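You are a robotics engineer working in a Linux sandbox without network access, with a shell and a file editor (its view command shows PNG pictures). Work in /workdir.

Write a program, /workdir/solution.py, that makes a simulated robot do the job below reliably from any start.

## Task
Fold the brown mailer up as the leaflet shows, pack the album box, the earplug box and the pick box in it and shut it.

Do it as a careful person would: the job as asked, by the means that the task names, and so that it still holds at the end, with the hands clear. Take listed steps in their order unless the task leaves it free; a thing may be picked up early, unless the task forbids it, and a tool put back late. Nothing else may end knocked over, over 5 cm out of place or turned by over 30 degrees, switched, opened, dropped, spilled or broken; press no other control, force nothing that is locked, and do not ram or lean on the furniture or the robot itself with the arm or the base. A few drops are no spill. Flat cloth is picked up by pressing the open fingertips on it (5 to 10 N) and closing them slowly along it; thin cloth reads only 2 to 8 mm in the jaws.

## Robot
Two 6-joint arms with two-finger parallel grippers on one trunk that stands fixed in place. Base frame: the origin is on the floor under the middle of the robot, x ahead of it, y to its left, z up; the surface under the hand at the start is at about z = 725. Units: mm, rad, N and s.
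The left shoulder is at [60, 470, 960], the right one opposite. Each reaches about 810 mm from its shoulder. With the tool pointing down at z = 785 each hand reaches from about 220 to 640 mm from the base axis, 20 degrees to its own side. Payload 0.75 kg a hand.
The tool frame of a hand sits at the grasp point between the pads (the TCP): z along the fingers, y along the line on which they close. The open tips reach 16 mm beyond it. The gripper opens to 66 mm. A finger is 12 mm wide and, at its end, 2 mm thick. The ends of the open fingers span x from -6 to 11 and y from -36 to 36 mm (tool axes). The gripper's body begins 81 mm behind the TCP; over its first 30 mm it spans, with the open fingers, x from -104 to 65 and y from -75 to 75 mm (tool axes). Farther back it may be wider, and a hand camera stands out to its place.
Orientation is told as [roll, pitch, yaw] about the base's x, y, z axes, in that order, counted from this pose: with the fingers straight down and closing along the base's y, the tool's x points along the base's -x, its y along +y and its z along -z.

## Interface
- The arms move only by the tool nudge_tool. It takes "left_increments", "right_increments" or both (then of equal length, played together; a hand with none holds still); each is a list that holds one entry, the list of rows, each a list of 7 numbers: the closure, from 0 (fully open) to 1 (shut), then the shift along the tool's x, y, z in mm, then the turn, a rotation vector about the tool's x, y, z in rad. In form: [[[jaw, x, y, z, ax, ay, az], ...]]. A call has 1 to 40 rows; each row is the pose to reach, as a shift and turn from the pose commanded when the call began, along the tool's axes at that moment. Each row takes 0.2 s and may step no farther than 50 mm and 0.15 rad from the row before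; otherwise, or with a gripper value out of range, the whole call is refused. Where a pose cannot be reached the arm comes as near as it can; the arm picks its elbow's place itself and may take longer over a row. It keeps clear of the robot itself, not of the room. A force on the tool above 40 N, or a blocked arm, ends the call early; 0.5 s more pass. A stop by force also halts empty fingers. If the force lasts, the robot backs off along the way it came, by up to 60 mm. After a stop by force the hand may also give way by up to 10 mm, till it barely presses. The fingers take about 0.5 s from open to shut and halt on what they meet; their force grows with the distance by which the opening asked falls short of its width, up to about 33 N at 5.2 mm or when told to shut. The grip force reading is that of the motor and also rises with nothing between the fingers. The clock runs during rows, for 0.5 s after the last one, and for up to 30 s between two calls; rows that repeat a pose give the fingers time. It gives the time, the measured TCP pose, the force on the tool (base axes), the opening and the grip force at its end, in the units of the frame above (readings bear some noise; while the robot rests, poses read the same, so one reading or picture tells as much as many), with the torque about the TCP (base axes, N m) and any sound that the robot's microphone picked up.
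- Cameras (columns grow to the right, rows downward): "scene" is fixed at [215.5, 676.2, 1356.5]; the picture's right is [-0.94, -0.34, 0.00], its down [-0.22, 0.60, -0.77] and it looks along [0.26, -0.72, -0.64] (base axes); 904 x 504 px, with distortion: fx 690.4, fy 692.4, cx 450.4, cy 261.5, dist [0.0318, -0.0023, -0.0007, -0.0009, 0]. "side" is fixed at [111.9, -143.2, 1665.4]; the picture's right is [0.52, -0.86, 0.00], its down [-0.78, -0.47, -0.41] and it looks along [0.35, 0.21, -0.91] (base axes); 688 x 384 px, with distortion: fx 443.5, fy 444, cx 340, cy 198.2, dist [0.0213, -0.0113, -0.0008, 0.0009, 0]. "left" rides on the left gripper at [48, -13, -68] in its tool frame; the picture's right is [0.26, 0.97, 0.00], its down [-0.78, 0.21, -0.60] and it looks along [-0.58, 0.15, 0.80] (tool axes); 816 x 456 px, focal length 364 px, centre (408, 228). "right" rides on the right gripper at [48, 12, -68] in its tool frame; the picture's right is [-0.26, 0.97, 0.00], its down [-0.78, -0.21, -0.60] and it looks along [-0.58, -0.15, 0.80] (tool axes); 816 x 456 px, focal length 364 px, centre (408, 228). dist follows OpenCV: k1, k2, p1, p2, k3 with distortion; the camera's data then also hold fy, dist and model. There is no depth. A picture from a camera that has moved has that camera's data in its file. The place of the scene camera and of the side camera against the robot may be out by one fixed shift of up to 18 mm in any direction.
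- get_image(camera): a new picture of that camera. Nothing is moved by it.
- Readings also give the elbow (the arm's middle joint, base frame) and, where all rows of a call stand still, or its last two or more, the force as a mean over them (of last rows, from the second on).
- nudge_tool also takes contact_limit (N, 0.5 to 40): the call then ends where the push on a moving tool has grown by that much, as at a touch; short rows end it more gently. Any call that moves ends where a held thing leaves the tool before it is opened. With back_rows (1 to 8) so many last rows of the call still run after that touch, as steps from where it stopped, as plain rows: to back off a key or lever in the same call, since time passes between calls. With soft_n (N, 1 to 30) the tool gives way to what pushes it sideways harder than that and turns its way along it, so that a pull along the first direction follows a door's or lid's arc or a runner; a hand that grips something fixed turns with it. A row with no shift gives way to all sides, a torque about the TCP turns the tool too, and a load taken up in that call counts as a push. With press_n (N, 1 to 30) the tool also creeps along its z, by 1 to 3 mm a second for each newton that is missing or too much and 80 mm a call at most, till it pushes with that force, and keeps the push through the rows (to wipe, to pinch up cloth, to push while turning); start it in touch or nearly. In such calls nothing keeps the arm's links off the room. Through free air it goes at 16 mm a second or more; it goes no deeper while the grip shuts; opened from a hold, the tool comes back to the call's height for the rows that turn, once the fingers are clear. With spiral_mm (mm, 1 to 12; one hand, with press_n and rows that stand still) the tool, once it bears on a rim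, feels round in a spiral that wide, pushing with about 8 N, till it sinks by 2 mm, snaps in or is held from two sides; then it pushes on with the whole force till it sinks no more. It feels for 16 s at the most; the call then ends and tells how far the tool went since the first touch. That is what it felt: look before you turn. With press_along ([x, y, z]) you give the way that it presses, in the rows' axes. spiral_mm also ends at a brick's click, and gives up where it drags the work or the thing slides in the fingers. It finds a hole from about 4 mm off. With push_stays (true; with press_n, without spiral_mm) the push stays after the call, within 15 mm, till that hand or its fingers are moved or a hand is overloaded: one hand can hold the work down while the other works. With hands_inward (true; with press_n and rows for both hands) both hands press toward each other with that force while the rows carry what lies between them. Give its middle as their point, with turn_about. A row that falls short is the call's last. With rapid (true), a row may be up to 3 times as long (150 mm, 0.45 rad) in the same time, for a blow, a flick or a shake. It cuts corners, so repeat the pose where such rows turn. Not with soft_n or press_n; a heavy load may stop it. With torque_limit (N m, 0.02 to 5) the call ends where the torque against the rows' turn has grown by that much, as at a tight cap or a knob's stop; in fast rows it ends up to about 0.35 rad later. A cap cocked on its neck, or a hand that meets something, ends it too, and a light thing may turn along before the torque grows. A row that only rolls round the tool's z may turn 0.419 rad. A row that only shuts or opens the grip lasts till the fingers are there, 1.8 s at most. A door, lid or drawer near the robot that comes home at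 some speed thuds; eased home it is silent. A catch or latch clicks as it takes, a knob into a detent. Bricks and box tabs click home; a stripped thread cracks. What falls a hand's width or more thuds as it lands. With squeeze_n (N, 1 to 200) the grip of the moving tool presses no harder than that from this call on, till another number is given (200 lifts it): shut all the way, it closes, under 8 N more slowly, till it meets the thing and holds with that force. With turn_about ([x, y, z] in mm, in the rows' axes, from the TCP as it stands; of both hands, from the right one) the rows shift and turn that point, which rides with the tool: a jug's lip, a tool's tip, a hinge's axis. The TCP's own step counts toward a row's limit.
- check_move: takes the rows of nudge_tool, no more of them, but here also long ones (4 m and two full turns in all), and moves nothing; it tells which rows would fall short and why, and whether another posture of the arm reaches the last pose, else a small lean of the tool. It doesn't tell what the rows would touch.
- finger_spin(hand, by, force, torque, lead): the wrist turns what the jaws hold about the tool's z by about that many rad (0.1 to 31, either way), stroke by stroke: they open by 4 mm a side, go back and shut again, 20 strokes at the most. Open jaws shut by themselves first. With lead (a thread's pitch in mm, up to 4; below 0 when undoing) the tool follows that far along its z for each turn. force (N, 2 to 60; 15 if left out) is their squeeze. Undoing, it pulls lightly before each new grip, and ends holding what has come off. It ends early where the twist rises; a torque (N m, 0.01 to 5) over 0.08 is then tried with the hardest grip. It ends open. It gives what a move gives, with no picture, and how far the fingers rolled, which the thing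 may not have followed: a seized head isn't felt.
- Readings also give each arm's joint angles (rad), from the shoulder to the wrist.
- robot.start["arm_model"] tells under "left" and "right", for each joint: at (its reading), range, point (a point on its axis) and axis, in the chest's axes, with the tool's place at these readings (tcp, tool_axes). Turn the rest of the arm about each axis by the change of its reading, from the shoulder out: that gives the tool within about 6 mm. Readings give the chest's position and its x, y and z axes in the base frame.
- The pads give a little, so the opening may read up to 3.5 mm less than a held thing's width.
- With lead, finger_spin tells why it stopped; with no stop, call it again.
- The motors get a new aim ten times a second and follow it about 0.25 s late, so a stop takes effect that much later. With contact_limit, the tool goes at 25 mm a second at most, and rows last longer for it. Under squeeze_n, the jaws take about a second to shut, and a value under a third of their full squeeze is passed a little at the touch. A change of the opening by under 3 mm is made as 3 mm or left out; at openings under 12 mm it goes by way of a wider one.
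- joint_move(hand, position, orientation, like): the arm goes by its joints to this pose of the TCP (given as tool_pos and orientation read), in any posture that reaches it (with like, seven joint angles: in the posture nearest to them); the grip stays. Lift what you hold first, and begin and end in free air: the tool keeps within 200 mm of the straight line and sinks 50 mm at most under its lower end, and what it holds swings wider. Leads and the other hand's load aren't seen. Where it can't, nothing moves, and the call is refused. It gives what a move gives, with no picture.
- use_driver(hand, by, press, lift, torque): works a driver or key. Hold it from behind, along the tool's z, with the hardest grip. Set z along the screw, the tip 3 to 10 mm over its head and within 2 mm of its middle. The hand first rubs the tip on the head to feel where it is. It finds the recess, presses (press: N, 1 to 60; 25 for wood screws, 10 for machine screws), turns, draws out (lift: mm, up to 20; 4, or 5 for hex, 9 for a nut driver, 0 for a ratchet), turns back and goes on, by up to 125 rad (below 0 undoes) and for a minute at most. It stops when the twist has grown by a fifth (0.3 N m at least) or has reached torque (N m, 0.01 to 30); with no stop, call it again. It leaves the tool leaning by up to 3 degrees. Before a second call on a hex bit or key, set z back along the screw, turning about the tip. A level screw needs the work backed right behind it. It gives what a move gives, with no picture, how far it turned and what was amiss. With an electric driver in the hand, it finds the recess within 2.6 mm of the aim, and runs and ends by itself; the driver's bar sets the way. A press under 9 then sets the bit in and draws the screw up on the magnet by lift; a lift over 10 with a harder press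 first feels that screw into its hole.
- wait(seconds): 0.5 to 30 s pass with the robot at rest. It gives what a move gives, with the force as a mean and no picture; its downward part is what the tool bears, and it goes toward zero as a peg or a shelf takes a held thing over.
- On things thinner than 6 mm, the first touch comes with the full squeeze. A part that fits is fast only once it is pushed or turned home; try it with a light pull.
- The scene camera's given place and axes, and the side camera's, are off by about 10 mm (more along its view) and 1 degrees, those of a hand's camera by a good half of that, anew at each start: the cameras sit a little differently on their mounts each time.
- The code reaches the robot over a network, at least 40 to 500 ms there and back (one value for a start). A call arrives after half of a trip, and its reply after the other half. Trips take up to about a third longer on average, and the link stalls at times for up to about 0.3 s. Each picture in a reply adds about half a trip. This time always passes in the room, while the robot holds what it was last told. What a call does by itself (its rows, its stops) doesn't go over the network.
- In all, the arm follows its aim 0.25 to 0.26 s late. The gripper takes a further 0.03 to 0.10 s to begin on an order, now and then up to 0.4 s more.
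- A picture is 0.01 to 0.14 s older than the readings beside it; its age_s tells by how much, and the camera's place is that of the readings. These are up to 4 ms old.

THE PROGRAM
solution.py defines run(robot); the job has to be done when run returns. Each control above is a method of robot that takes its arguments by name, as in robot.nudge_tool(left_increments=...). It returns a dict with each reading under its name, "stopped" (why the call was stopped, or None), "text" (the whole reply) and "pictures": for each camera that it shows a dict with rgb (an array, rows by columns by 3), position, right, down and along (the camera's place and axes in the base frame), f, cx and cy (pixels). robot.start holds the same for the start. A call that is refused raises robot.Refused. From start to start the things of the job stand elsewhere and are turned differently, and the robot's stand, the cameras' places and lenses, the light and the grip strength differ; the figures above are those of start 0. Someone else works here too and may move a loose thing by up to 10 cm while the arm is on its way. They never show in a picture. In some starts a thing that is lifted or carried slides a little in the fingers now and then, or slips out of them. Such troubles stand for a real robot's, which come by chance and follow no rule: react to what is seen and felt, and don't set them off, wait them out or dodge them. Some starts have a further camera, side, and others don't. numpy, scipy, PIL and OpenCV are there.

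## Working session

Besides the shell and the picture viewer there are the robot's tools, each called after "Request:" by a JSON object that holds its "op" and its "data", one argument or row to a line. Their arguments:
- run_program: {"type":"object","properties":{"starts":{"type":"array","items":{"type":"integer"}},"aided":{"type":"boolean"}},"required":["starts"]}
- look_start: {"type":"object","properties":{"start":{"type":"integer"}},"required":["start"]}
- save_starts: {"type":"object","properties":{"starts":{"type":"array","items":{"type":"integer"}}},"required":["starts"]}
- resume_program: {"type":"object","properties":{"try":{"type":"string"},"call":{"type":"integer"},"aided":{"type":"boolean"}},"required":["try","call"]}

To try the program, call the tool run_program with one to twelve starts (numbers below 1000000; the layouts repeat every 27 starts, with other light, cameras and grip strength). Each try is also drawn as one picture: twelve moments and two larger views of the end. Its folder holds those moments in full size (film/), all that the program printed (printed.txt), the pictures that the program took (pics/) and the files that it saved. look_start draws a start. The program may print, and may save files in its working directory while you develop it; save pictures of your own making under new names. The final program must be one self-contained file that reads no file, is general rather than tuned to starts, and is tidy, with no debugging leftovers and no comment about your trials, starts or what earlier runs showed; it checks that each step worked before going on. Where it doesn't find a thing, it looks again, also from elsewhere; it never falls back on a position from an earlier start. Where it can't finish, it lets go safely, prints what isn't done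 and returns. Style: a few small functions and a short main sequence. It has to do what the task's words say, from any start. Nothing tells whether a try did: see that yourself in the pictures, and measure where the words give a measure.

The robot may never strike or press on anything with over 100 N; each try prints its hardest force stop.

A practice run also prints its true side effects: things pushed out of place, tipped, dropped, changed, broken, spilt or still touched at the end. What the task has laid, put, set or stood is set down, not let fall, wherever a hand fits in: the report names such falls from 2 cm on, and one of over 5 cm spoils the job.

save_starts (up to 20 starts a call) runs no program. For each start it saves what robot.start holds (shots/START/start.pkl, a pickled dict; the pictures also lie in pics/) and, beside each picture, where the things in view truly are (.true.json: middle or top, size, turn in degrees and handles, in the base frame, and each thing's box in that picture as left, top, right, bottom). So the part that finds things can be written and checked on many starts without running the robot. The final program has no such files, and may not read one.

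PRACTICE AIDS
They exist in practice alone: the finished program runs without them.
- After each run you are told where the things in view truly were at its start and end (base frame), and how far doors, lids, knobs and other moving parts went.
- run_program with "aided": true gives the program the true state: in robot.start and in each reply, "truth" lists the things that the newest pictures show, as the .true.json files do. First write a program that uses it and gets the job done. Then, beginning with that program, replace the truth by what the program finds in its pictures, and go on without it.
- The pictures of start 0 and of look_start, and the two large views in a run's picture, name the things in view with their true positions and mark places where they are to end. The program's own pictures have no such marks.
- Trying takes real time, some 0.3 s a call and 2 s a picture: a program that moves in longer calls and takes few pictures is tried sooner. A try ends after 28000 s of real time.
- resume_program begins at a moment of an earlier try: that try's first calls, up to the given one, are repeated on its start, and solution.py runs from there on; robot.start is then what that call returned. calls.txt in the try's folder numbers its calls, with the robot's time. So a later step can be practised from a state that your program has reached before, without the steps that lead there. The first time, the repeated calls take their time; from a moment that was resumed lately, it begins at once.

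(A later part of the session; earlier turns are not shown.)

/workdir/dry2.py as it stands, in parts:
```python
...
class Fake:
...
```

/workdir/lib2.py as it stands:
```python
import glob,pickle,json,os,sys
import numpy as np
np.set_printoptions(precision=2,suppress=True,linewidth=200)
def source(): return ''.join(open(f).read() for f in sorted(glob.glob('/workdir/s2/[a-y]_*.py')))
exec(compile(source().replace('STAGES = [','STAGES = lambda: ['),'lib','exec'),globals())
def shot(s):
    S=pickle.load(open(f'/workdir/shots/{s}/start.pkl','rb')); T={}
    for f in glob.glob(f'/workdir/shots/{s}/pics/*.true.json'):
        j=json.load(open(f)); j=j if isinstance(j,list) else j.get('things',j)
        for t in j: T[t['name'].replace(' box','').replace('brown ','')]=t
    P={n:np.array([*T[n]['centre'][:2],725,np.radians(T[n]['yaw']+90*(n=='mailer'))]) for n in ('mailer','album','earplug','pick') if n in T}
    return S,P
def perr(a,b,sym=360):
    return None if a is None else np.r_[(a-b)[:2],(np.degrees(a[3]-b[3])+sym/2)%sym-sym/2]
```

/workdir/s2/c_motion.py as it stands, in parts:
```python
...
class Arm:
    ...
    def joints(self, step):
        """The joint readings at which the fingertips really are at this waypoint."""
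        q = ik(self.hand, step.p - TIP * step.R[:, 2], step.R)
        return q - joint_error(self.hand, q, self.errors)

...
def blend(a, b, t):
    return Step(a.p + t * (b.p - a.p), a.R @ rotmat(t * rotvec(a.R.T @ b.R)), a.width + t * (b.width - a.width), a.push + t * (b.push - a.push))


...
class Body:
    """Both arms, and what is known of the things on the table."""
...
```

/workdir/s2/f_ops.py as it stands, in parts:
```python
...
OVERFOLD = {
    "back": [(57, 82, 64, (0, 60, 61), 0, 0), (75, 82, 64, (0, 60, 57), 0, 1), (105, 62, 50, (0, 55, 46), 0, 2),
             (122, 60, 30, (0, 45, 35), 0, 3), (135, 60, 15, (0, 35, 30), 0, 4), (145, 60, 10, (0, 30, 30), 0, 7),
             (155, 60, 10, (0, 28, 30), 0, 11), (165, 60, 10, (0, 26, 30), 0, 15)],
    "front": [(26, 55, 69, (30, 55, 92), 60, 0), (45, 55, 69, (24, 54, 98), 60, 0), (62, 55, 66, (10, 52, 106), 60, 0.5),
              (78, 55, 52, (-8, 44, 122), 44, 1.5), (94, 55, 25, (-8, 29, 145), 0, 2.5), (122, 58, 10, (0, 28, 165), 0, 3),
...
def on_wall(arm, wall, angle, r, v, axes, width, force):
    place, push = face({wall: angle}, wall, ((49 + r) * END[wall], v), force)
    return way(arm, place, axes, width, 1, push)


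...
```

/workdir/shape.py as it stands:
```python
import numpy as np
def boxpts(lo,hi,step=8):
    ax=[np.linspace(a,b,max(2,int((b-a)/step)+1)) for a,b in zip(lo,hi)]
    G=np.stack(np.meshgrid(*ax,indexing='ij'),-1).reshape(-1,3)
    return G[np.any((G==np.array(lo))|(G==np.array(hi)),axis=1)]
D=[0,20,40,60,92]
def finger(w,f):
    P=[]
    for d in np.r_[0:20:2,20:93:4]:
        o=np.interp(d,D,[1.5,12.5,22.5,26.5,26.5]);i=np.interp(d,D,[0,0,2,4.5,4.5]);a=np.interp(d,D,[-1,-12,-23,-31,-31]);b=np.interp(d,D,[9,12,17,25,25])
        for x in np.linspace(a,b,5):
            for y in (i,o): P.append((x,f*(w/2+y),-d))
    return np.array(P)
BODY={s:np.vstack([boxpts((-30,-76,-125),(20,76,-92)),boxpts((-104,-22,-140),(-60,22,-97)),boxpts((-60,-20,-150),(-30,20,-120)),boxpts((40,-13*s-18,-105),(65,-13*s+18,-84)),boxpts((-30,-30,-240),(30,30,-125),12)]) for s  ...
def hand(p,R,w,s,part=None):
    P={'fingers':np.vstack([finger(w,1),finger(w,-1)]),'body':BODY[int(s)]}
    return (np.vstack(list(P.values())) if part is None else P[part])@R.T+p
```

```bash
cd /workdir; sed -n 292,346p s2/f_ops.py; cat s2/b_model.py s2/c_motion.py
```

```text
def roll_side(arm):
    """Stands the side wall up, rolls it over the ears and squeezes it flat."""
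    first = rolling(arm, 34, 0, 0)
    arm.travel(off(arm, first, v=70, z=85))
    arm.move([off(arm, first, v=60, z=15), off(arm, first, v=35, z=-5), first], 200)
    arm.move([rolling(arm, *row) for row in [(50, 3), (70, 10), (90, 12)]], 90, rest=False)
    arm.move([rolling(arm, 90, a) for a in (30, 45, 60, 75, 90)], 90, rest=False)
    arm.move([rolling(arm, 90, a) for a in (105, 120, 135, 150)] + [astride(arm, 15, 38, 66)], 60, rest=False)
    arm.move([astride(arm, 16, 24, 73), astride(arm, 18, 9), astride(arm, 18, 0)], 25, hold=3, squeeze_n=200)
    if not ("click" in arm.body.heard or seat(arm)):
        raise Failed(f"the {arm.hand} wall did not lock")
    locked = {"front": 90, "back": 90, ("front ear", arm.side): 90, ("back ear", arm.side): 90, **side_angles(90, 180, arm.side)}
    arm.body.angles.update(locked)
    arm.body.fast.update(locked)


def seat(arm):
    """Slides the fingers down the rolled wall; tells whether its tab clicked into the slot."""
    for squeeze in (11, 14, 17):
        arm.move([astride(arm, 18, 13)], 200)
        arm.move([astride(arm, 18, 0)], 200, hold=3, squeeze_n=squeeze)
        heard = arm.body.heard
        arm.move([astride(arm, 16, 0, push=10), astride(arm, 8, 0, push=10 + squeeze)], 20, hold=3)
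        if "click" in heard + arm.body.heard:
            return True
    return False


def leave_side(arm):
    held = off(arm, arm.goal)
    opened = held._replace(width=30.0)
    arm.move([held, off(arm, opened, z=2)], squeeze_n=200)
    arm.move([off(arm, opened, -26, 0, 76), off(arm, opened, -34, 50, 102)], 200)


def open_lid(arm):
    """Bends the lid back, out of the way of the hands."""
    def inside(angle, force=0.0):
        place, push = face({"back": 89, "lid": angle}, "lid", (190, 50), -force)
        return way(arm, place, (-90, 55, 158), push=push)
    first = inside(22)
    arm.travel(off(arm, first, -40, 90))
    arm.move([off(arm, first, -25, 30), first], 200)
    arm.move([inside(a, 1) for a in np.linspace(5, -62, 6)], 80, hold=8, rest=False)
    arm.move([inside(a) for a in np.linspace(-62, 0, 4)] + [off(arm, first, -30, 110)], 150)
    arm.body.angles["lid"] = -27


# ---------------------------------------------------------------- the lid

WING = "wing", 1
# A hold on a flap: the flap, the spot on it, the bearing from which the hand comes, and which finger is inside.
WING_HOLD, DRIVING_HOLD, TUCK_HOLD = (WING, (176, 114), 30, -1), (WING, (179, 107), 20, -1), ("tuck", (254, 54), 72, 1)




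# ---------------------------------------------------------------- the things

TABLE_Z, TABLE_HALF, CARD = 725.0, 375, 2.8
BOXES = {"earplug": (80, 48, 16), "pick": (70, 45, 16), "album": (95, 50, 16)}


def mirrored(half):
    return np.vstack([half, np.array(half)[::-1] * [1, -1]])


def panels():
    """For each panel: its parent, a point of its crease, the way that it lies from there, and its outline on the flat blank."""
    table = {
        "base": (None, (0, 0), (1, 0), mirrored([(-50.4, 83), (50.4, 83)])),
        "front": ("base", (-49, 0), (-1, 0), mirrored([(-119.5, 80), (-49, 80)])),
        "back": ("base", (49, 0), (1, 0), mirrored([(49, 80), (120, 80)])),
        "lid": ("back", (120, 0), (1, 0), mirrored([(120, 72), (214.4, 72)])),
        "tuck": ("lid", (214.4, 0), (1, 0), mirrored([(214.4, 67.4), (257, 67.4), (265.3, 65.8), (272.6, 61.1), (277.5, 53.9), (279.2, 45.3)]))}
    halves = [
        ("front ear", "front", 80, [(-117.5, 80), (-116.4, 99.5), (-102, 124.7), (-56, 124.7), (-52, 120.7), (-52, 80)]),
        ("back ear", "back", 80, [(52, 80), (52, 120.7), (56, 124.7), (102, 124.7), (116.4, 99.5), (117.5, 80)]),
        ("wing", "lid", 72, [(122, 72), (127.5, 92.9), (133, 103), (140.9, 113.6), (150.6, 123.8), (162.7, 133.8), (186, 133.8), (207.4, 72)]),
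        ("outer", "base", 83, [(-50.5, 83), (-50.5, 154.4), (50.5, 154.4), (50.5, 83)]),
        ("top", "outer", 154.4, [(-46.5, 154.4), (-46.5, 161), (46.5, 161), (46.5, 154.4)]),
        ("inner", "top", 161, [(-46.5, 161), (-43.4, 229.9), (43.4, 229.9), (46.5, 161)])]
    for side in SIDE.values():
        for name, parent, v, outline in halves:
            table[name, side] = (parent if parent in table else (parent, side), (0, v * side), (0, side), np.array(outline) * [1, side])
    return table


PANELS = panels()
OUTLINE = mirrored([(-119.5, 10), (-119.5, 80), (-117.5, 80), (-116.4, 99.5), (-102, 124.7), (-56, 124.7), (-52, 120.7), (-52, 87),
                    (-50.5, 87), (-50.5, 154.2), (-46.5, 154.2), (-43.4, 229.9), (-10, 229.9), (-8, 232.7), (8, 232.7), (10, 229.9),
                    (43.4, 229.9), (46.5, 154.2), (50.5, 154.2), (50.5, 87), (52, 87), (52, 120.7), (56, 124.7), (102, 124.7),
                    (116.4, 99.5), (117.5, 80), (119.5, 80), (122, 71.6), (124.3, 82.8), (127.5, 92.9), (133, 103), (140.9, 113.6),
                    (150.6, 123.8), (162.7, 133.8), (186, 133.8), (207.4, 73.6), (213.7, 73.8), (214.8, 67.4), (257, 67.4),
                    (265.3, 65.8), (272.6, 61.1), (277.5, 53.9), (279.2, 45.3)])


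def folded(angles, panel, points):
    """Where points of a panel of the flat blank get to when the creases have these angles (degrees)."""
    points = np.asarray(points, float)
    while panel != "base":
        parent, crease, direction, _ = PANELS[panel]
        if angles.get(panel):
            pivot = np.array([*crease, CARD / 2])
            points = (points - pivot) @ rotmat(np.radians(angles[panel]) * np.array([direction[1], -direction[0], 0])).T + pivot
        panel = parent
    return points


def face(angles, panel, point, force=0.0):
    """A point on a panel's outer face, and the push that folds the panel from there."""
    place, inside = folded(angles, panel, [(*point, 0), (*point, 1)])
    return place, force * (inside - place)


def prism(outline, height):
    return np.array([(*point, z) for z in (0, height) for point in outline], float)


SOLIDS = {panel: prism(outline, CARD) for panel, (_, _, _, outline) in PANELS.items()}


# ---------------------------------------------------------------- motion

SAG = np.array([0, 2.25, 2.6, 15, 20, 0]) / 1000
FRICTION = np.array([4.5, 6.0, 10.5, 5.0, 5.0, 7.0]) / 1000
FRICTION_PER_LOAD = np.array([0, 0.85, 0, 0, 0, 0]) / 1000
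STIFFNESS = np.array([55.0, 250.0, 220.0, 80.0, 80.0, 30.0])

# A waypoint: the place between the fingertips, the tool's axes, the opening, and the push of the fingertips.
Step = namedtuple("Step", "p R width push", defaults=[np.zeros(3)])


class Arm:
    """One arm, with a model of its errors and of its soft joints."""

    def __init__(self, body, hand):
        self.body, self.hand, self.side = body, hand, SIDE[hand]
        self.errors, self.lag, self.sense = np.zeros(14), np.zeros((2, 6)), np.zeros(6)
        self.read(body.robot.start)
        self.resync()

    def read(self, reply):
        self.q, self.width = joints_of(reply, self.hand), reply[self.hand + "_gripper_width"]

    def resync(self):
        self.sent = fk(self.hand, self.q)
        self.goal = Step(*self.pose(), self.width)

    def pose(self):
        p, R = true_pose(self.hand, self.q, self.errors)
        return p + TIP * R[:, 2], R

    def joints(self, step):
        """The joint readings at which the fingertips really are at this waypoint."""
        q = ik(self.hand, step.p - TIP * step.R[:, 2], step.R)
        return q - joint_error(self.hand, q, self.errors)

    def step_at(self, q, width):
        p, R = true_pose(self.hand, q, self.errors)
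        return Step(p + TIP * R[:, 2], R, width)

    def aim(self, q, sense, push):
        """The joint command that brings the soft joints to q, turning in that sense, with the fingertips pushing so."""
        load = gravity_torque(self.hand, q)
        axes, points, p, R = chain(self.hand, q)
        strain = np.cross(axes, (p + TIP * R[:, 2] - points) / 1000) @ push / STIFFNESS
        learnt = self.lag.mean(0) + sense * (self.lag[1] - self.lag[0]) / 2
        return q - SAG * load + sense * (FRICTION + FRICTION_PER_LOAD * abs(load)) + learnt + strain

    def commands(self, steps):
        """Joint commands and openings that follow these waypoints."""
        last, sense = (self.joints(self.goal), self.sense) if self.goal.push.any() else (self.q.copy(), np.zeros(6))
        out = []
        for step in steps:
            q = self.joints(step)
            turns = abs(q - last) > 0.0012
            sense, last = np.where(turns, np.sign(q - last), sense), np.where(turns, q, last)
            out.append((self.aim(q, sense, step.push), step.width))
        self.sense, self.goal = sense, steps[-1]
        return out

    def learn(self):
        """Takes note of how far each joint stays behind after a move through free air."""
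        miss = self.joints(self.goal) - self.q
        for j in np.flatnonzero(self.sense):
            self.lag[int(self.sense[j] > 0), j] += 0.3 * np.clip(miss[j], -0.006, 0.006)

    def ease(self, step):
        """How far, roughly in degrees, a waypoint is from the arm's limits and from a straight wrist."""
        q = self.joints(step)
        reach = np.linalg.norm(UPPER_ARM) + FOREARM - np.linalg.norm(step.p - (TIP + HAND) * step.R[:, 2] - shoulder(self.hand))
        return min(reach, np.degrees(min(q[4] - 0.1, *(q - JOINT_RANGE[:, 0]), *(JOINT_RANGE[:, 1] - q))))

    def move(self, path, speed=100, **options):
        self.body.move({self: path}, speed, **options)

    def travel(self, step, speed=220):
        self.body.travel({self: step}, speed)


def blend(a, b, t):
    return Step(a.p + t * (b.p - a.p), a.R @ rotmat(t * rotvec(a.R.T @ b.R)), a.width + t * (b.width - a.width), a.push + t * (b.push - a.push))


def span(a, b):
    return max(np.linalg.norm(b.p - a.p), 330 * np.linalg.norm(rotvec(a.R.T @ b.R)), abs(b.width - a.width) / 2, np.linalg.norm(b.push - a.push), 0.01)


def timed(paths, speed):
    """Cuts paths with equally many waypoints into rows that are played together, easing in and out."""
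    spans = np.max([[span(a, b) for a, b in zip(path, path[1:])] for path in paths], axis=0)
    marks = np.r_[0, np.cumsum(spans)]
    stride, done, stops = speed / 5, 0.0, []
    while done < marks[-1]:
        done += min(stride, max(0.6 * (marks[-1] - done), 2.0), max(1.5 * done, 0.5 * stride))
        stops.append(done)
    parts = np.interp(stops, marks, np.arange(len(marks)))
    index = np.minimum(parts.astype(int), len(spans) - 1)
    return [[blend(path[i], path[i + 1], part - i) for part, i in zip(parts, index)] for path in paths]


class Body:
    """Both arms, and what is known of the things on the table."""

    def __init__(self, robot):
        self.robot, self.heard = robot, ""
        self.left, self.right = self.arms = [Arm(self, hand) for hand in SIDE]
        self.mailer, self.angles, self.fast, self.boxes, self.table = None, {}, set(), {}, None
        self.cameras = {name: None for name in robot.start["pictures"] if name not in SIDE}

    def take(self, reply):
        for arm in self.arms:
            arm.read(reply)
        self.heard = reply.get("heard") or ""
        return reply

    def send(self, commands, **options):
        for first in range(0, len(next(iter(commands.values()))), 40):
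            rows = {arm.hand + "_increments": [[]] for arm in commands}
            for arm, command in commands.items():
                p0, R0 = arm.sent
                for q, width in command[first:first + 40]:
                    arm.sent = p, R = fk(arm.hand, q)
                    row = [np.clip(1 - width / 66, 0, 1), *(R0.T @ (p - p0)), *rotvec(R0.T @ R)]
                    rows[arm.hand + "_increments"][0].append([round(float(x), 5) for x in row])
            reply = self.take(self.robot.nudge_tool(**rows, **options))
            stopped = reply["stopped"] or next((key for key in reply if "out of reach" in key), None)
            if stopped:
                for arm in commands:
                    arm.resync()
                raise Stopped(stopped)

    def move(self, paths, speed=100, free=False, hold=0, rest=True, **options):
        """Moves each arm through its waypoints. Free moves touch nothing; with rest, the joints' friction is let off at the end."""
        count = max(map(len, paths.values()))
        rows = timed([[arm.goal, *path, *path[-1:] * (count - len(path))] for arm, path in paths.items()], speed)
        commands = {}
        for arm, steps in zip(paths, rows):
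            commands[arm] = arm.commands(steps + steps[-1:] * (1 + hold))
            if rest:
                commands[arm].append((arm.aim(arm.joints(arm.goal), arm.sense / 2, arm.goal.push), arm.goal.width))
        self.send(commands, **options)
        if free:
            for arm in paths:
                arm.learn()

    def travel(self, goals, speed=220):
        """Takes hands through free air to these waypoints, by their joints."""
        paths = {arm: [arm.step_at(q, goal.width) for q in np.linspace(arm.joints(arm.goal), arm.joints(goal), 13)[1:-1]] + [goal]
                 for arm, goal in goals.items()}
        self.move(paths, speed, free=True)

    def jump(self, arm, step):
        """Goes to a waypoint in free air; from then on the commanded pose is known exactly."""
        arm.sent, arm.goal = fk(arm.hand, arm.aim(arm.joints(step), 0, step.push)), step
        angles = Rotation.from_matrix(arm.sent[1] @ DOWN).as_euler("xyz")
        self.take(self.robot.joint_move(hand=arm.hand, position=arm.sent[0].tolist(), orientation=angles.tolist()))
```

```bash
cd /workdir; cat s2/a_kin.py s2/d_vision.py s2/e_find.py
```

```text
"""Folds a roll-end mailer with two arms, packs three small boxes in it and shuts it.

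Lengths are in mm and forces in N. The mailer's frame has its origin under the middle of the base, with u toward the lid and
v to the left. A pose on the table is (x, y, z, turn about z).
"""
from collections import namedtuple

import cv2
import numpy as np
from scipy.ndimage import binary_fill_holes
from scipy.optimize import least_squares
from scipy.spatial.transform import Rotation


class Failed(Exception):
    """A step could not be done."""


class Stopped(Failed):
    """The robot ended a move early."""


# ---------------------------------------------------------------- geometry

DOWN = np.diag([-1.0, 1.0, -1.0])


def rx(a):
    c, s = np.cos(a), np.sin(a)
    return np.array([[1, 0, 0], [0, c, -s], [0, s, c]])


def ry(a):
    c, s = np.cos(a), np.sin(a)
    return np.array([[c, 0, s], [0, 1, 0], [-s, 0, c]])


def rz(a):
    c, s = np.cos(a), np.sin(a)
    return np.array([[c, -s, 0], [s, c, 0], [0, 0, 1]])


def rotvec(R):
    return cv2.Rodrigues(np.ascontiguousarray(R, float))[0].ravel()


def rotmat(w):
    return cv2.Rodrigues(np.asarray(w, float))[0]


def tool(yaw=0.0, lean=0.0, toward=0.0):
    """Tool axes: turned by yaw, then leant so that the hand's body moves toward that bearing (all in degrees)."""
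    yaw, lean, toward = np.radians([yaw, lean, toward])
    return rotmat(lean * np.array([-np.sin(toward), np.cos(toward), 0])) @ rz(yaw) @ DOWN


def placed(pose, points):
    """Points of a thing's own frame in the base frame."""
    return np.asarray(points, float) @ rz(pose[3]).T + pose[:3]


# ---------------------------------------------------------------- kinematics

SIDE = {"left": 1, "right": -1}
UPPER_ARM, FOREARM, HAND, TIP = np.array([59.55, 0.0, 300.0]), 300.0, 199.7, 16.0
JOINT_RANGE = np.array([[-3.05, 3.05], [-1.81, 1.22], [0.035, 3.1], [-3.05, 3.05], [-1.83, 2.19], [-3.05, 3.05]])


def shoulder(hand):
    return np.array([60.0, 470.0 * SIDE[hand], 960.0])


def joints_of(reply, hand):
    q, s = reply[hand + "_joint angles"], -SIDE[hand]
    return np.array([s * q[0], q[1], q[3], s * q[4], q[5], s * q[6]])


def chain(hand, q):
    """The joints' axes, points on them, and the TCP's place and axes."""
    turret = rz(q[0])
    upper = turret @ ry(q[1])
    fore = upper @ ry(q[2])
    rolled = fore @ rz(q[3])
    R = rolled @ ry(q[4]) @ rz(q[5])
    start = shoulder(hand)
    elbow = start + upper @ UPPER_ARM
    wrist = elbow + FOREARM * fore[:, 2]
    axes = np.array([turret[:, 2], turret[:, 1], turret[:, 1], fore[:, 2], rolled[:, 1], R[:, 2]])
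    return axes, np.array([start, start, elbow, wrist, wrist, wrist]), wrist + HAND * R[:, 2], R


def fk(hand, q):
    return chain(hand, q)[2:]


def ik(hand, p, R):
    w = p - HAND * R[:, 2] - shoulder(hand)
    upper, lean = np.linalg.norm(UPPER_ARM), np.arctan2(UPPER_ARM[0], UPPER_ARM[2])
    bend = np.arccos(np.clip((w @ w - upper ** 2 - FOREARM ** 2) / (2 * upper * FOREARM), -1, 1))
    q0 = np.arctan2(w[1], w[0])
    q1 = np.arctan2(np.hypot(w[0], w[1]), w[2]) - np.arctan2(FOREARM * np.sin(bend), upper + FOREARM * np.cos(bend)) - lean
    q2 = bend + lean
    W = (rz(q0) @ ry(q1 + q2)).T @ R
    return np.array([q0, q1, q2, np.arctan2(W[1, 2], W[0, 2]), np.arccos(np.clip(W[2, 2], -1, 1)), np.arctan2(W[2, 1], -W[2, 0])])


def gravity_torque(hand, q):
    """The rough torque (N m) that the arm's own weight puts on each joint."""
    axes, points, _, R = chain(hand, q)
    links = [((points[1] + points[2]) / 2, 0.8, 2), ((points[2] + points[3]) / 2, 1.2, 4), (points[3] + R @ [-15, 0, 95], 0.85, 6)]
    torque = np.zeros(6)
    for centre, mass, n in links:
        lever = (centre - points[:n]) / 1000
        torque[:n] += 9.81 * mass * (axes[:n, 1] * lever[:, 0] - axes[:n, 0] * lever[:, 1])
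    return torque


def joint_error(hand, q, errors):
    """What the joints' offsets and the links' sag add to the readings q."""
    error = errors[:6].copy()
    error[1:3] += errors[6:8] * gravity_torque(hand, q)[1:3]
    return error


def true_pose(hand, q, errors):
    return fk(hand, q + joint_error(hand, q, errors))


# ---------------------------------------------------------------- pictures

HAND_CAMERA = {hand: (np.array([47.6, -12.7 * s, -67.5]),
                      np.array([[0.256 * s, 0.967, 0], [-0.776, 0.2055 * s, -0.5965], [-0.5765, 0.1527 * s, 0.8027]]))
               for hand, s in SIDE.items()}


# Each thing's hue against the table's white and its tolerance (degrees), and the saturation that tells it from the table.
TINTS = {"mailer": (58, 15, 0.15), "earplug": (182, 18, 0.25), "pick": (84, 11, 0.36), "album": (-61, 22, 0.22)}
CELL = 4
PLAN = np.stack([*np.mgrid[100:740:CELL, -560:560:CELL], np.full((160, 280), TABLE_Z)], -1)


def ramp(x, low, high):
    return np.clip((x - low) / (high - low), 0, 1)


def against_table(image):
    """Hue, saturation and brightness, measured against the palest neutral surface in the picture."""
    logs, light = np.log(image + 2), image.mean(2)
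    red, yellow = logs[..., 0] - logs[..., 1], logs[..., 1] - logs[..., 2]
    warmth = red + yellow
    pale = (abs(warmth - 0.15) < 0.3) & (abs(red - 0.4 * warmth) < 0.1)
    pale[0, 0] = True
    pale &= light >= 0.65 * np.percentile(light[pale], 95)
    pale &= warmth <= np.percentile(warmth[pale], 15) + 0.12
    red, yellow = red - np.median(red[pale]), yellow - np.median(yellow[pale])
    return np.degrees(np.arctan2(yellow, red)), np.hypot(red, yellow), light / np.median(light[pale])


class View:
    """A picture, with its camera's place c and axes R (rows: right, down, along)."""

    def __init__(self, picture, arm=None, mount=None):
        self.arm, self.smooth = arm, cv2.GaussianBlur(picture["rgb"].astype(np.float32), (0, 0), 0.8) + 1
        self.focal = np.array([picture["f"], picture.get("fy", picture["f"])])
        self.centre, self.dist = np.array([picture["cx"], picture["cy"]]), np.array(picture.get("dist", np.zeros(5)))
        self.c, self.R = mount or (np.array(picture["position"], float), np.array([picture[k] for k in ("right", "down", "along")]))
        self.hue, self.saturation, self.light = against_table(self.smooth)
        self.table = ramp(self.saturation, 0.21, 0.09) * ramp(self.light, 0.45, 0.65)
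        if arm:
            self.q = arm.q.copy()
            self.place(arm.errors)

    def place(self, errors):
        p, R = true_pose(self.arm.hand, self.q, errors)
        offset, axes = HAND_CAMERA[self.arm.hand]
        self.c, self.R = p + R @ (offset + errors[8:11]), axes @ rotmat(errors[11:14]) @ R.T

    def project(self, points):
        local = (points - self.c) @ self.R.T
        depth = np.maximum(local[..., 2], 5.0)
        x, y = local[..., 0] / depth, local[..., 1] / depth
        if self.dist.any():
            k1, k2, p1, p2, k3 = self.dist
            r2 = np.minimum(x * x + y * y, 2.0)
            gain = 1 + r2 * (k1 + r2 * (k2 + r2 * k3))
            x, y = x * gain + 2 * p1 * x * y + p2 * (r2 + 2 * x * x), y * gain + p1 * (r2 + 2 * y * y) + 2 * p2 * x * y
        return np.stack([x, y], -1) * self.focal + self.centre

    def sees(self, pixels, margin=3):
        return np.all((pixels > margin) & (pixels < np.array(self.smooth.shape[1::-1]) - margin), axis=-1)

    def sample(self, image, pixels):
        return cv2.remap(image, pixels.astype(np.float32), None, cv2.INTER_LINEAR)

    def likeness(self, name):
        """How much each pixel looks like that thing, from 0 to 1."""
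        hue, tolerance, saturation = TINTS[name]
        astray = abs((self.hue - hue + 180) % 360 - 180)
        return ramp(astray, 1.3 * tolerance, tolerance) * ramp(self.saturation, 0.6 * saturation, 1.4 * saturation) * ramp(self.light, 0.12, 0.2)

    def focus(self, name):
        """Sets the evidence: for each pixel, how much it looks like that thing and how much like what may lie behind it."""
        thing = self.likeness(name)
        if name in BOXES:
            thing = cv2.morphologyEx(thing, cv2.MORPH_CLOSE, np.ones((7, 7) if self.arm else (3, 3)))
            thing = np.maximum(thing, cv2.erode(binary_fill_holes(thing > 0.5).astype(np.float32), np.ones((3, 3))))
        others = np.max([self.table, *(self.likeness(other) for other in TINTS if other != name)], axis=0)
        self.evidence = np.dstack([thing, np.minimum(others, 1 - thing)]).astype(np.float32)

    def from_above(self, image, height=0):
        """An image of this view, laid on the plan of the table."""
        points = PLAN + (0, 0, height)
        return self.sample(image, self.project(points)) * ((points - self.c) @ self.R[2] > 20)


def look(body, camera):
    arm = next((arm for arm in body.arms if arm.hand == camera), None)
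    return View(body.robot.get_image(camera=camera)["pictures"][camera], arm, body.cameras.get(camera))


def look_round(body, *arms):
    return [look(body, camera) for camera in [*body.cameras, *(arm.hand for arm in arms)]]


# ---------------------------------------------------------------- calibration on the flat blank

def rim_samples(polygon, step=5):
    points, outward = [], []
    for a, b in zip(polygon, np.roll(polygon, -1, 0)):
        length = np.linalg.norm(b - a)
        if length > 7 and max(a[0], b[0]) > -119 or length > 30:
            for t in np.linspace(2.5 / length, 1 - 2.5 / length, int(length / step) + 1):
                points.append([*(a + t * (b - a)), 0])
                outward.append([(a - b)[1] / length, (b - a)[0] / length, 0])
    return np.array(points), np.array(outward)


RIM, RIM_OUT = rim_samples(OUTLINE)
ERROR_SPREAD = np.array([0.02, 0.015, 0.015, 0.04, 0.04, 0.04, 0.001, 0.002, 4, 4, 8, 0.008, 0.008, 0.008])


def blank_edges(view, pose, radius):
    """Finds the blank's rim within radius pixels of where it is expected: its points, normals and places in the picture."""
    out = RIM_OUT @ rz(pose[3]).T
    own = RIM + np.outer(((view.c - placed(pose, RIM)) * out).sum(1) < 0, [0, 0, CARD])
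    points = placed(pose, own)
    expected = view.project(points)
    along = view.project(points + np.cross(out, [0, 0, 1])) - expected
    normal = along[:, ::-1] * [-1, 1] / (np.linalg.norm(along, axis=1)[:, None] + 1e-9)
    normal *= np.sign(((view.project(points + out) - expected) * normal).sum(1))[:, None]
    steps = np.arange(-radius - 7, radius + 7.01, 0.5)
    colour = view.sample(view.smooth, expected[:, None] + steps[:, None] * normal[:, None]) + 1
    rise, inner, outer = colour[:, 16:-12, 2] - colour[:, 12:-16, 2], colour[:, :-28], colour[:, 24:-4]
    browner = np.log(inner[..., 0] / inner[..., 2] * outer[..., 2] / outer[..., 0]) > 0.2
    score = rise * (browner & (inner[..., 0] > 0.4 * outer[..., 0]) & (outer[..., 2] > inner[..., 2])) * np.exp(-0.5 * (steps[14:-14] / radius) ** 2)
    i, j = np.arange(len(own)), np.clip(score.argmax(1), 1, rise.shape[1] - 2)
    fine = np.clip(0.5 * (rise[i, j - 1] - rise[i, j + 1]) / np.minimum(rise[i, j - 1] - 2 * rise[i, j] + rise[i, j + 1], -1e-3), -1, 1)
    found = expected + normal * (steps[14:-14][j] + 0.5 * fine)[:, None]
    good = (score[i, j] > 8) & view.sees(expected) & view.sees(found) & ((points - view.c) @ view.R[2] > 20)
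    return own[good], normal[good], found[good]


def edge_misses(view, pose, edges):
    own, normal, found = edges
    return ((view.project(placed(pose, own)) - found) * normal).sum(1)


def match_blank(view, pose, radii):
    """Shifts the view's camera till the blank's rim fits the picture, and returns the rim as found."""
    for radius in radii:
        edges, c, R = blank_edges(view, pose, radius), view.c, view.R

        def misses(x):
            view.c, view.R = c + x[3:], R @ rotmat(x[:3] / 300)
            return np.r_[edge_misses(view, pose, edges), x * 0.02]
        miss = misses(least_squares(misses, np.zeros(6), loss="cauchy", f_scale=max(radius / 6, 0.5), max_nfev=20).x)
    return tuple(e[abs(miss[:-6]) < 1.2] for e in edges)


def lowest_tip(arm, errors):
    p, R = true_pose(arm.hand, arm.q, errors)
    return p[2] + TIP * R[2, 2] + min(-R[2, 0], 9 * R[2, 0]) - (arm.width / 2 + 1) * abs(R[2, 1])


def calibrate(body, sightings, touching=()):
    """Fits the arms' errors and the blank's pose to the rims that the hands saw and to the hands that touch it; returns the misfit."""
    def unpack(x):
        pose = np.array([*(body.mailer[:2] + x[:2]), TABLE_Z + x[2], body.mailer[3] + x[3] / 200])
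        return pose, dict(zip(body.arms, x[4:].reshape(2, -1) * ERROR_SPREAD))

    def misses(x):
        pose, errors = unpack(x)
        for view, _ in sightings:
            view.place(errors[view.arm])
        gaps = [(lowest_tip(arm, errors[arm]) - TABLE_Z - CARD) / 0.1 for arm in touching]
        return np.concatenate([x[4:], x[:4] / [20, 20, 0.5, 20], gaps, *(0.5 * edge_misses(view, pose, edges) for view, edges in sightings)])
    x = np.r_[np.zeros(4), np.ravel([arm.errors / ERROR_SPREAD for arm in body.arms])]
    for loss in ("linear", "soft_l1"):
        x = least_squares(misses, x, loss=loss, f_scale=2, max_nfev=8).x
    misfit = 2 * np.sqrt(np.mean(misses(x)[len(x):] ** 2))
    body.mailer, errors = unpack(x)
    for arm in body.arms:
        q = arm.joints(arm.goal)
        arm.errors = errors[arm]
        arm.goal = arm.step_at(q, arm.goal.width)._replace(push=arm.goal.push)
    return misfit


# ---------------------------------------------------------------- finding things

def box_outline(name):
    return mirrored([(-1, 1), (1, 1)]) * BOXES[name][:2] / 2


def on_plan(pose, outline):
    """The cells of the plan that an outline covers."""
    corners = (placed(pose, np.c_[outline, np.zeros(len(outline))])[:, :2] - PLAN[0, 0, :2]) / CELL
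    return cv2.fillPoly(np.zeros(PLAN.shape[:2], np.uint8), [np.round(corners[:, ::-1] * 8).astype(np.int32)], 1, shift=3)


def spot(views, name, region=1):
    """The rough pose of the flat blank or of a box, or None where it is not seen."""
    outline, height = (OUTLINE, CARD) if name == "mailer" else (box_outline(name), BOXES[name][2])
    thing = np.max([view.from_above(view.likeness(name), height) for view in views], axis=0) * region
    table = np.max([view.from_above(view.table, height) for view in views], axis=0)
    evidence = (thing - 0.5 * table * (1 - thing)).astype(np.float32)
    size, best = int(np.linalg.norm(outline, axis=1).max() / CELL) + 1, (0.25, None)
    for yaw in np.radians(np.arange(-180, 180, 4) if name == "mailer" else np.arange(-90, 90, 5)):
        corners = outline @ rz(yaw)[:2, :2].T / CELL + size
        shape = cv2.fillPoly(np.zeros((2 * size + 1,) * 2, np.float32), [np.round(corners[:, ::-1] * 8).astype(np.int32)], 1, shift=3)
        score = cv2.filter2D(evidence, -1, shape / shape.sum(), borderType=cv2.BORDER_CONSTANT)
        if score.max() > best[0]:
            best = score.max(), np.array([*PLAN[np.unravel_index(score.argmax(), score.shape)], yaw])
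    return best[1]


def table_middle(views):
    """The y of the table's middle; each edge is judged only from above the table, where nothing under it shows."""
    y, covered = PLAN[0, :, 1], 0
    for view in views:
        top = np.max([view.table, *(view.likeness(name) * (view.light > 0.45) for name in TINTS)], axis=0)
        covered = np.maximum(covered, view.from_above(top) * ((y - view.c[1]) * np.sign(y) > -80))
    share = (covered[(abs(PLAN[:, 0, 0] - 370) < 100)] > 0.5).mean(0)
    return max(y[abs(y) < 200], key=lambda middle: share @ np.interp(abs(y - middle) - TABLE_HALF, (-2, 2, 40, 42), (1, -1, -1, 0)))


# ---------------------------------------------------------------- fitting a shape to its outline in the pictures

def silhouette(view, solids):
    mask = np.zeros(view.hue.shape, np.uint8)
    for solid in solids:
        cv2.fillConvexPoly(mask, cv2.convexHull(np.int32(view.project(solid) * 8)), 1, shift=3)
    return mask


def covered(views, solids):
    """How many pixels of the thing these prisms cover, and how many of its background."""
    return sum(view.evidence[silhouette(view, solids) > 0].sum(0) for view in views)


def edge_samples(solids):
    """Points along all edges of the prisms, each as two corners' numbers and its share of the way between them."""
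    first, samples = 0, []
    for solid in solids:
        n = len(solid) // 2
        for i, j in [pair for k in range(n) for pair in ((k, (k + 1) % n), (n + k, n + (k + 1) % n), (k, n + k))]:
            count = int(np.linalg.norm(solid[i] - solid[j]) / 5)
            samples += [(first + i, first + j, (k + 0.5) / count) for k in range(count)]
        first += len(solid)
    i, j, t = np.array(samples).T
    return i.astype(int), j.astype(int), t[:, None]


def points_at(solids, samples, ahead=0.0):
    corners, (i, j, t) = np.vstack(solids), samples
    return corners[i] + (t + ahead) * (corners[j] - corners[i])


def outline_in(view, solids, samples, reach):
    """Finds the thing's outline within reach (mm) of that of the prisms: the samples' numbers, the normals and the places."""
    points, mask = points_at(solids, samples), silhouette(view, solids).astype(np.float32)
    pixels = view.project(points)
    along = view.project(points_at(solids, samples, 0.02)) - pixels
    normal = along[:, ::-1] * [-1, 1] / (np.linalg.norm(along, axis=1)[:, None] + 1e-9)
    outward = np.diff(view.sample(mask, pixels[:, None] + normal[:, None] * [[1.5], [-1.5]]))
    depth = (points - view.c) @ view.R[2]
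    index = np.flatnonzero((abs(outward[:, 0]) > 0.9) & view.sees(pixels) & (depth > 20))
    if not len(index):
        return index, normal[index], pixels[index]
    pixels, normal, radius = pixels[index], (normal * np.sign(outward))[index], np.maximum(reach * view.focal[0] / depth[index, None], 2)
    steps = np.arange(-int(radius.max()) - 4, int(radius.max()) + 5)
    profile = view.sample(view.evidence, pixels[:, None] + steps[:, None] * normal[:, None]) @ np.float32([1, -1])
    inside, outside = profile[:, :-7] + profile[:, 1:-6] + profile[:, 2:-5], profile[:, 5:-2] + profile[:, 6:-1] + profile[:, 7:]
    before, after, steps = profile[:, 3:-4], profile[:, 4:-3], steps[3:-4]
    score = np.minimum(inside, -outside) * (before > 0) * (after <= 0) * np.exp(-0.5 * (steps / radius) ** 2) * (abs(steps) <= radius + 1)
    i, j = np.arange(len(index)), score.argmax(1)
    found = pixels + normal * (steps[j] + before[i, j] / np.maximum(before - after, 1e-3)[i, j])[:, None]
    good = score[i, j] > 0.9
    return index[good], normal[good], found[good]


def fit(views, name, shape, guess, spread, trials=()):
    """Fits a shape, a function from parameters to prisms, to a thing; returns the parameters and the share of it that agrees.

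    Each of the trials is a list of changes of the parameters, of which the one that covers the thing best is taken first.
    """
    for view in views:
        view.focus(name)
    x, samples = np.array(guess, float), edge_samples(shape(guess))
    for changes in trials:
        x = max(x + changes, key=lambda y: covered(views, shape(y)) @ [1, -1] - 10 * np.linalg.norm((y - guess) / spread))
    guess = x
    for reach in (14, 8, 4, 2.5):
        solids, scale = shape(x), reach / 2.5
        outlines = [outline_in(view, solids, samples, reach) for view in views]

        def misses(y):
            points = points_at(shape(y), samples)
            miss = np.concatenate([((view.project(points[index]) - found) * normal).sum(1) for view, (index, normal, found) in zip(views, outlines)])
            return np.r_[(y - guess) / spread, 0.7 * np.sign(miss) * np.sqrt(np.log1p((miss / scale) ** 2))]
        x = least_squares(misses, x, x_scale=spread, max_nfev=8).x
    thing, background = covered(views, shape(x))
    return x, thing / (thing + background + 50)


def varied(count, index, changes):
    return np.outer(changes, np.eye(count)[index])


def table_pose(x):
    return np.array([x[0], x[1], TABLE_Z, np.radians(x[2])])


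def box_solid(name):
    return prism(box_outline(name), BOXES[name][2])


def fit_box(views, name, pose):
    """The exact pose of a box that lies at about this pose, or None."""
    trials = [varied(3, 2, range(-90, 90, 15)), varied(3, 0, range(-24, 25, 6)), varied(3, 1, range(-24, 25, 6))] * 2
    x, share = fit(views, name, lambda x: [placed(table_pose(x), box_solid(name))], [*pose[:2], np.degrees(pose[3])], np.array([30, 30, 90]), trials)
    return table_pose(x) if share > 0.5 else None


def fit_mailer(body, views, creases, wide=False):
    """Fits the mailer's pose and its loose creases, trying all angles for those named; returns the share of it that agrees."""
    free = [crease for crease in PANELS if crease in creases or crease in body.angles and crease not in body.fast]

    def shape(x):
        angles = {**body.angles, **dict(zip(free, x[3:]))}
        return [placed(table_pose(x), folded(angles, panel, solid)) for panel, solid in SOLIDS.items()]
    guess = np.array([*body.mailer[:2], np.degrees(body.mailer[3]), *(body.angles.get(crease, 0) for crease in free)])
    trials = [varied(len(guess), 3 + free.index(crease), range(-96, 97, 8)) for crease in creases]
    if wide:
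        trials = [varied(len(guess), i, np.arange(-8, 9) * step / k) for k in (1, 1, 3) for i, step in enumerate((15, 15, 5))] + trials
    x, share = fit(views, "mailer", shape, guess, np.r_[10, 10, 4, [10] * len(free)] * (5 if wide else 1), trials)
    return share, table_pose(x), dict(zip(free, x[3:]))


def inspect(body, lookers, creases=()):
    """Looks where the mailer is and how its creases stand."""
    views = look_round(body, *lookers)
    fits = [fit_mailer(body, views, creases)]
    if fits[0][0] < 0.96:
        fits.append(fit_mailer(body, views, creases, wide=True))
    share, pose, angles = max(fits, key=lambda found: found[0])
    if share < 0.85:
        raise Failed("the mailer does not look as it should")
    body.mailer = pose
    body.angles.update(angles)
```

```bash
cd /workdir; cat d3.py; cat dry2.py; cat tr.py; python3 d3.py lift_back raise_lid lift_front stand_walls 2>&1 | tail -20
```

```text
from dry2 import *
# all-move distance of the hand's body to the mailer
import dry2
old=Fake.check
def check(s,warn,moving,tree):
    old(s,warn,moving,tree)
    if s.body.mailer is None: return
    T=cKDTree(cloud(s.body.mailer,s.body.angles))
    for h in moving:
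        p,R=s.sent[h]; d=T.query(shape.hand(p+16*R[:,2],R,s.w[h],SIDE[h],'body'),distance_upper_bound=20)[0].min()
        if d<12: warn[h+' body-mailer']=min(warn.get(h+' body-mailer',99),d)
Fake.check=check
f=dry(21,sys.argv[1:],(330,0,725,0))
# dry run of s2 on a kinematic stand-in: reach, clearance warnings, low-height map
import lib2
from lib2 import *
import shape
from scipy.spatial import cKDTree
def cloud(pose, angles, step=8):
    out=[]
    for name,(parent,crease,direction,outline) in PANELS.items():
        key=(name,step)
        if key not in cloud.c:
            lo,hi=outline.min(0),outline.max(0); G=np.stack(np.meshgrid(*[np.linspace(a,b,int((b-a)/step)+2) for a,b in zip(lo,hi)]),-1).reshape(-1,2)
            G=G[[cv2.pointPolygonTest(outline.astype(np.float32),tuple(map(float,g)),True)>-0.5 for g in G]]
            cloud.c[key]=np.c_[G,np.full(len(G),1.4)]
        out.append(placed(pose,folded(angles,name,cloud.c[key])))
    return np.vstack(out)
cloud.c={}
class Fake:
    class Refused(Exception): pass
    def __init__(s,start):
        s.start=dict(start); s.last=dict(start); s.n=0; s.t=0; s.warn={}; s.tag=''; s.body=None
        s.sent={h:fk(h,joints_of(start,h)) for h in SIDE}; s.w={h:start[h+'_gripper_width'] for h in SIDE}
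        s.low=np.full(PLAN.shape[:2],999.); s.map=True; s.trace=[]
    def reply(s):
        r=dict(s.last); r['stopped']=None; r['text']=''; r['time']=s.t; r['heard']='click'; r['pictures']={}
        for h in SIDE:
            q=ik(h,*s.sent[h]); k=-SIDE[h]; r[h+'_joint angles']=[k*q[0],q[1],0,q[2],k*q[3],q[4],k*q[5]]; r[h+'_gripper_width']=s.w[h]
        s.n+=1; return r
    def check(s,warn,moving,tree):
        P={}
        def note(k,v): warn[k]=min(warn.get(k,1e9),v)
        for h in SIDE:
            p,R=s.sent[h]; q=ik(h,p,R); w=np.linalg.norm(p-HAND*R[:,2]-shoulder(h))
            P[h]=X=shape.hand(p+16*R[:,2],R,s.w[h],SIDE[h])
            if h not in moving: continue
            if w>590: note(h+' reach',605-w)
            m=np.minimum(q-JOINT_RANGE[:,0],JOINT_RANGE[:,1]-q)
            for j in np.flatnonzero(m<0.1): note(f'{h} j{j}',np.degrees(m[j]))
            if q[4]<0.12: note(h+' wrist straight',np.degrees(q[4]))
            d=np.linalg.norm(np.c_[np.maximum(X[:,0]-180,0),np.maximum(X[:,2]-833,0)],axis=1).min()
            if d<15: note(h+' platform',d)
            L=X[abs(X[:,1])<330]
            if len(L):
                d=(-(L[:,0]-585)*0.866+(L[:,2]-725)*0.5)[L[:,2]<1000]
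                if len(d) and d.min()<10: note(h+' leaflet',d.min())
            z=shape.hand(p+16*R[:,2],R,s.w[h],SIDE[h],'body')[:,2].min()-725
            if z<10: note(h+' body-table',z)
            if tree is not None:
                d=tree.query(X,distance_upper_bound=20)[0].min()
                if d<14: note(h+' travel-mailer',d)
                if X[:,2].min()<725+25: note(h+' travel-low',X[:,2].min()-725)
            if s.map:
                ij=np.round((X[:,:2]-PLAN[0,0,:2])/CELL).astype(int); ok=(ij>=0).all(1)&(ij<PLAN.shape[:2]).all(1)
                np.minimum.at(s.low,tuple(ij[ok].T),X[ok,2]-725)
        d=cKDTree(P['left']).query(P['right'],distance_upper_bound=30)[0].min()
        if d<20: note('hands',d)
    def nudge_tool(s,left_increments=None,right_increments=None,**k):
        rows={h:r[0] for h,r in (('left',left_increments),('right',right_increments)) if r}; s0=dict(s.sent); warn={}
        names=[]; f=sys._getframe()
        while f: names.append(f.f_code.co_name); f=f.f_back
        travel='travel' in names
        names=[n for n in names if n not in ('nudge_tool','send','move','travel','<lambda>','until','<module>','dry','<listcomp>')]
        tree=cKDTree(cloud(s.body.mailer,s.body.angles)) if travel and s.body.mailer is not None else None
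        for i in range(len(next(iter(rows.values())))):
            for h in rows:
                r=rows[h][i]; p,R=s0[h]; new=(p+R@r[1:4],R@rotmat(r[4:7]))
                if np.linalg.norm(new[0]-s.sent[h][0])>50 or np.linalg.norm(rotvec(s.sent[h][1].T@new[1]))>0.15: warn[h+' STEP']=i
                s.sent[h]=new; s.w[h]=66*(1-r[0])
            s.check(warn,rows,tree); s.t+=0.2
        s.t+=0.8
        for k,v in warn.items(): s.warn.setdefault(k,[]).append(('/'.join(names[::-1][:1]+names[:1])+f'#{s.n+1}',round(float(v))))
        return s.reply()
    def joint_move(s,hand,position,orientation,**k):
        s.sent[hand]=(np.array(position),Rotation.from_euler('xyz',orientation).as_matrix()@DOWN); s.t+=3; return s.reply()
    def wait(s,seconds): s.t+=seconds; return s.reply()
    def dev_box(s,*a): pass
def dry(s,stages,mailer=None,show=True):
    S,P=shot(s); f=Fake(S); lib2.Arm.aim=lambda s,q,*a:q; lib2.inspect=lambda *a,**k:None; lib2.sight_box=lambda *a:0; lib2.slipped=lambda *a:(np.zeros(3),np.eye(3)); lib2.check_grip=lambda *a:None
    f.body=body=Body(f); body.mailer=P.pop('mailer'); body.boxes=P; body.table=0
    if mailer is not None: body.mailer=np.array(mailer,float)
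    for arm in body.arms: body.jump(arm, Step(np.array([330, 300 * arm.side, 930.0]), tool(-60 * arm.side), 66.0))
    for st in stages:
        f.map=st!='pack'; t=f.t; getattr(lib2,st)(body)
        if show: print(st,round(f.t-t),end='; ')
    if show:
        print('\ntime',round(f.t),'calls',f.n)
        for k,v in f.warn.items(): print('!!',k,' '.join(f'{a}:{b}' for a,b in v)[:400])
    return f
ALL='lift_back raise_lid lift_front stand_walls fold_ears roll_right bend_lid roll_left pack fold_wings fold_tuck shut'.split()
if __name__=='__main__':
    f=dry(21,ALL,(285,40,725,0.2)); g=dry(21,ALL[:1],(335,30,725,-0.2))
    np.save('low.npy',np.array([f.low,g.low]))
# tr.py run first last : per call, where, fingertips in the mailer's true frame, force, creases
from rl import *
def trace(run,a,b):
    L=load(run); T={}; E=None
    for i,(n,k,r) in enumerate(L):
        for t in r.get('truth') or []: T[key_of(t['name'])]=dict(t,call=i)
        for tag,c in r.get('notes',[]):
            st=c.get('after') or c.get('state'); E={h:st['arms'][h]['errors'] for h in SIDE}; off=st.get('offset',np.zeros(4))
        if not a<=i<=b or n=='get_image': continue
        o=f"{i} {r.get('where','').split('/')[-1][:11]} "
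        if 'mailer' in T and E is not None:
            M=tpose(T,'mailer')+off
            for h in SIDE:
                if h+'_increments' not in k and k.get('hand')!=h: continue
                p,R=true_pose(h,joints_of(r['reading'],h),E[h]); w=r['reading'][h+'_gripper_width']; p=p+16*R[:,2]+4*R[:,0]
                tips=[rz(M[3]).T@(p+f*SIDE[h]*w/2*R[:,1]-M[:3]) for f in ((1,-1) if w>3 else (0,))]
                o+=h[0]+''.join('(%.0f,%.0f,%.1f)'%tuple(t) for t in tips)+'F(%.0f,%.0f,%.0f) '%tuple(r['reading'][h+'_contact_force'])
            m=T['mailer']; o+=f"|{'' if m['call']==i else '~'}M{m['centre'][0]:.0f},{m['centre'][1]:.0f},{m['yaw']+90:.0f}"+(f" t{m['tilt']:.0f}" if m.get('tilt',0)>1 else '')+' '
        o+=' '.join(f"{short(k)}={t['now']:.0f}" for k,t in T.items() if 'now' in t and t['call']==i and abs(t['now'])>1.5 and (not ONLY or any(x in short(k) for x in ONLY)))
        print(o+(' STOP' if r.get('stopped') else '')+(' '+r['heard'] if r.get('heard') else ''))
ONLY=sys.argv[4].split(',') if len(sys.argv)>4 else None
if __name__=='__main__': trace(sys.argv[1],int(sys.argv[2]),int(sys.argv[3]))
lift_back 74; raise_lid 50; lift_front 81; stand_walls 76; 
time 288 calls 81
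!! hands lift_front/raise_wall#59:5 lift_front/raise_wall#60:16 lift_front/raise_wall#61:6
!! left body-mailer stand_walls/overfold#69:4 stand_walls/overfold#70:0 stand_walls/overfold#71:0 stand_walls/overfold#72:0 stand_walls/overfold#77:2 stand_walls/overfold#78:2
!! left j3 stand_walls/overfold#76:-5
```

```bash
cd /workdir; cat > t6.py <<'E'
from dry2 import *
S,P=shot(21); f=Fake(S); body=Body(f); f.body=body
for x in (355,362,369):
  body.mailer=np.array([x,0,725,0.])
  rows=OVERFOLD['front']; path=[on_wall(body.left,'front',*r) for r in rows]
  print(x)
  for r,a,b in zip(rows,path,path[1:]):
    for t in (0,0.5):
        s=blend(a,b,t); print(r[0],t,np.degrees(body.left.joints(s)).round(0), end=' | ')
    print()
E
python3 t6.py | head -12; cat shape.py | head -40
```

```text
355
26 0 [ -49.   34.  127. -128.   41.   43.] | 26 0.5 [ -50.   32.  128. -132.   39.   49.] | 
45 0 [ -51.   30.  128. -135.   36.   55.] | 45 0.5 [ -53.   28.  129. -141.   32.   66.] | 
62 0 [ -55.   26.  129. -149.   29.   80.] | 62 0.5 [ -60.   26.  125. -163.   19.  101.] | 
78 0 [-64.  26. 122. 161.  13. 144.] | 78 0.5 [ -65.   28.  114.   68.   10. -122.] | 
94 0 [-67.  32. 103.  38.  24. -91.] | 94 0.5 [-67.  35.  97.  37.  32. -92.] | 
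122 0 [-67.  39.  89.  36.  39. -93.] | 122 0.5 [-68.  41.  88.  40.  40. -96.] | 
135 0 [-68.  42.  87.  43.  41. -99.] | 135 0.5 [ -69.   44.   86.   45.   43. -101.] | 
145 0 [ -69.   45.   84.   47.   45. -102.] | 145 0.5 [ -69.   46.   84.   49.   44. -104.] | 
155 0 [ -69.   46.   84.   51.   44. -106.] | 155 0.5 [ -69.   47.   84.   53.   44. -107.] | 
362
26 0 [ -48.   34.  126. -127.   41.   42.] | 26 0.5 [ -49.   32.  127. -130.   39.   48.] | 
import numpy as np
def boxpts(lo,hi,step=8):
    ax=[np.linspace(a,b,max(2,int((b-a)/step)+1)) for a,b in zip(lo,hi)]
    G=np.stack(np.meshgrid(*ax,indexing='ij'),-1).reshape(-1,3)
    return G[np.any((G==np.array(lo))|(G==np.array(hi)),axis=1)]
D=[0,20,40,60,92]
def finger(w,f):
    P=[]
    for d in np.r_[0:20:2,20:93:4]:
        o=np.interp(d,D,[1.5,12.5,22.5,26.5,26.5]);i=np.interp(d,D,[0,0,2,4.5,4.5]);a=np.interp(d,D,[-1,-12,-23,-31,-31]);b=np.interp(d,D,[9,12,17,25,25])
        for x in np.linspace(a,b,5):
            for y in (i,o): P.append((x,f*(w/2+y),-d))
    return np.array(P)
BODY={s:np.vstack([boxpts((-30,-76,-125),(20,76,-92)),boxpts((-104,-22,-140),(-60,22,-97)),boxpts((-60,-20,-150),(-30,20,-120)),boxpts((40,-13*s-18,-105),(65,-13*s+18,-84)),boxpts((-30,-30,-240),(30,30,-125),12)]) for s in (1,-1)}
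def hand(p,R,w,s,part=None):
    P={'fingers':np.vstack([finger(w,1),finger(w,-1)]),'body':BODY[int(s)]}
    return (np.vstack(list(P.values())) if part is None else P[part])@R.T+p
```

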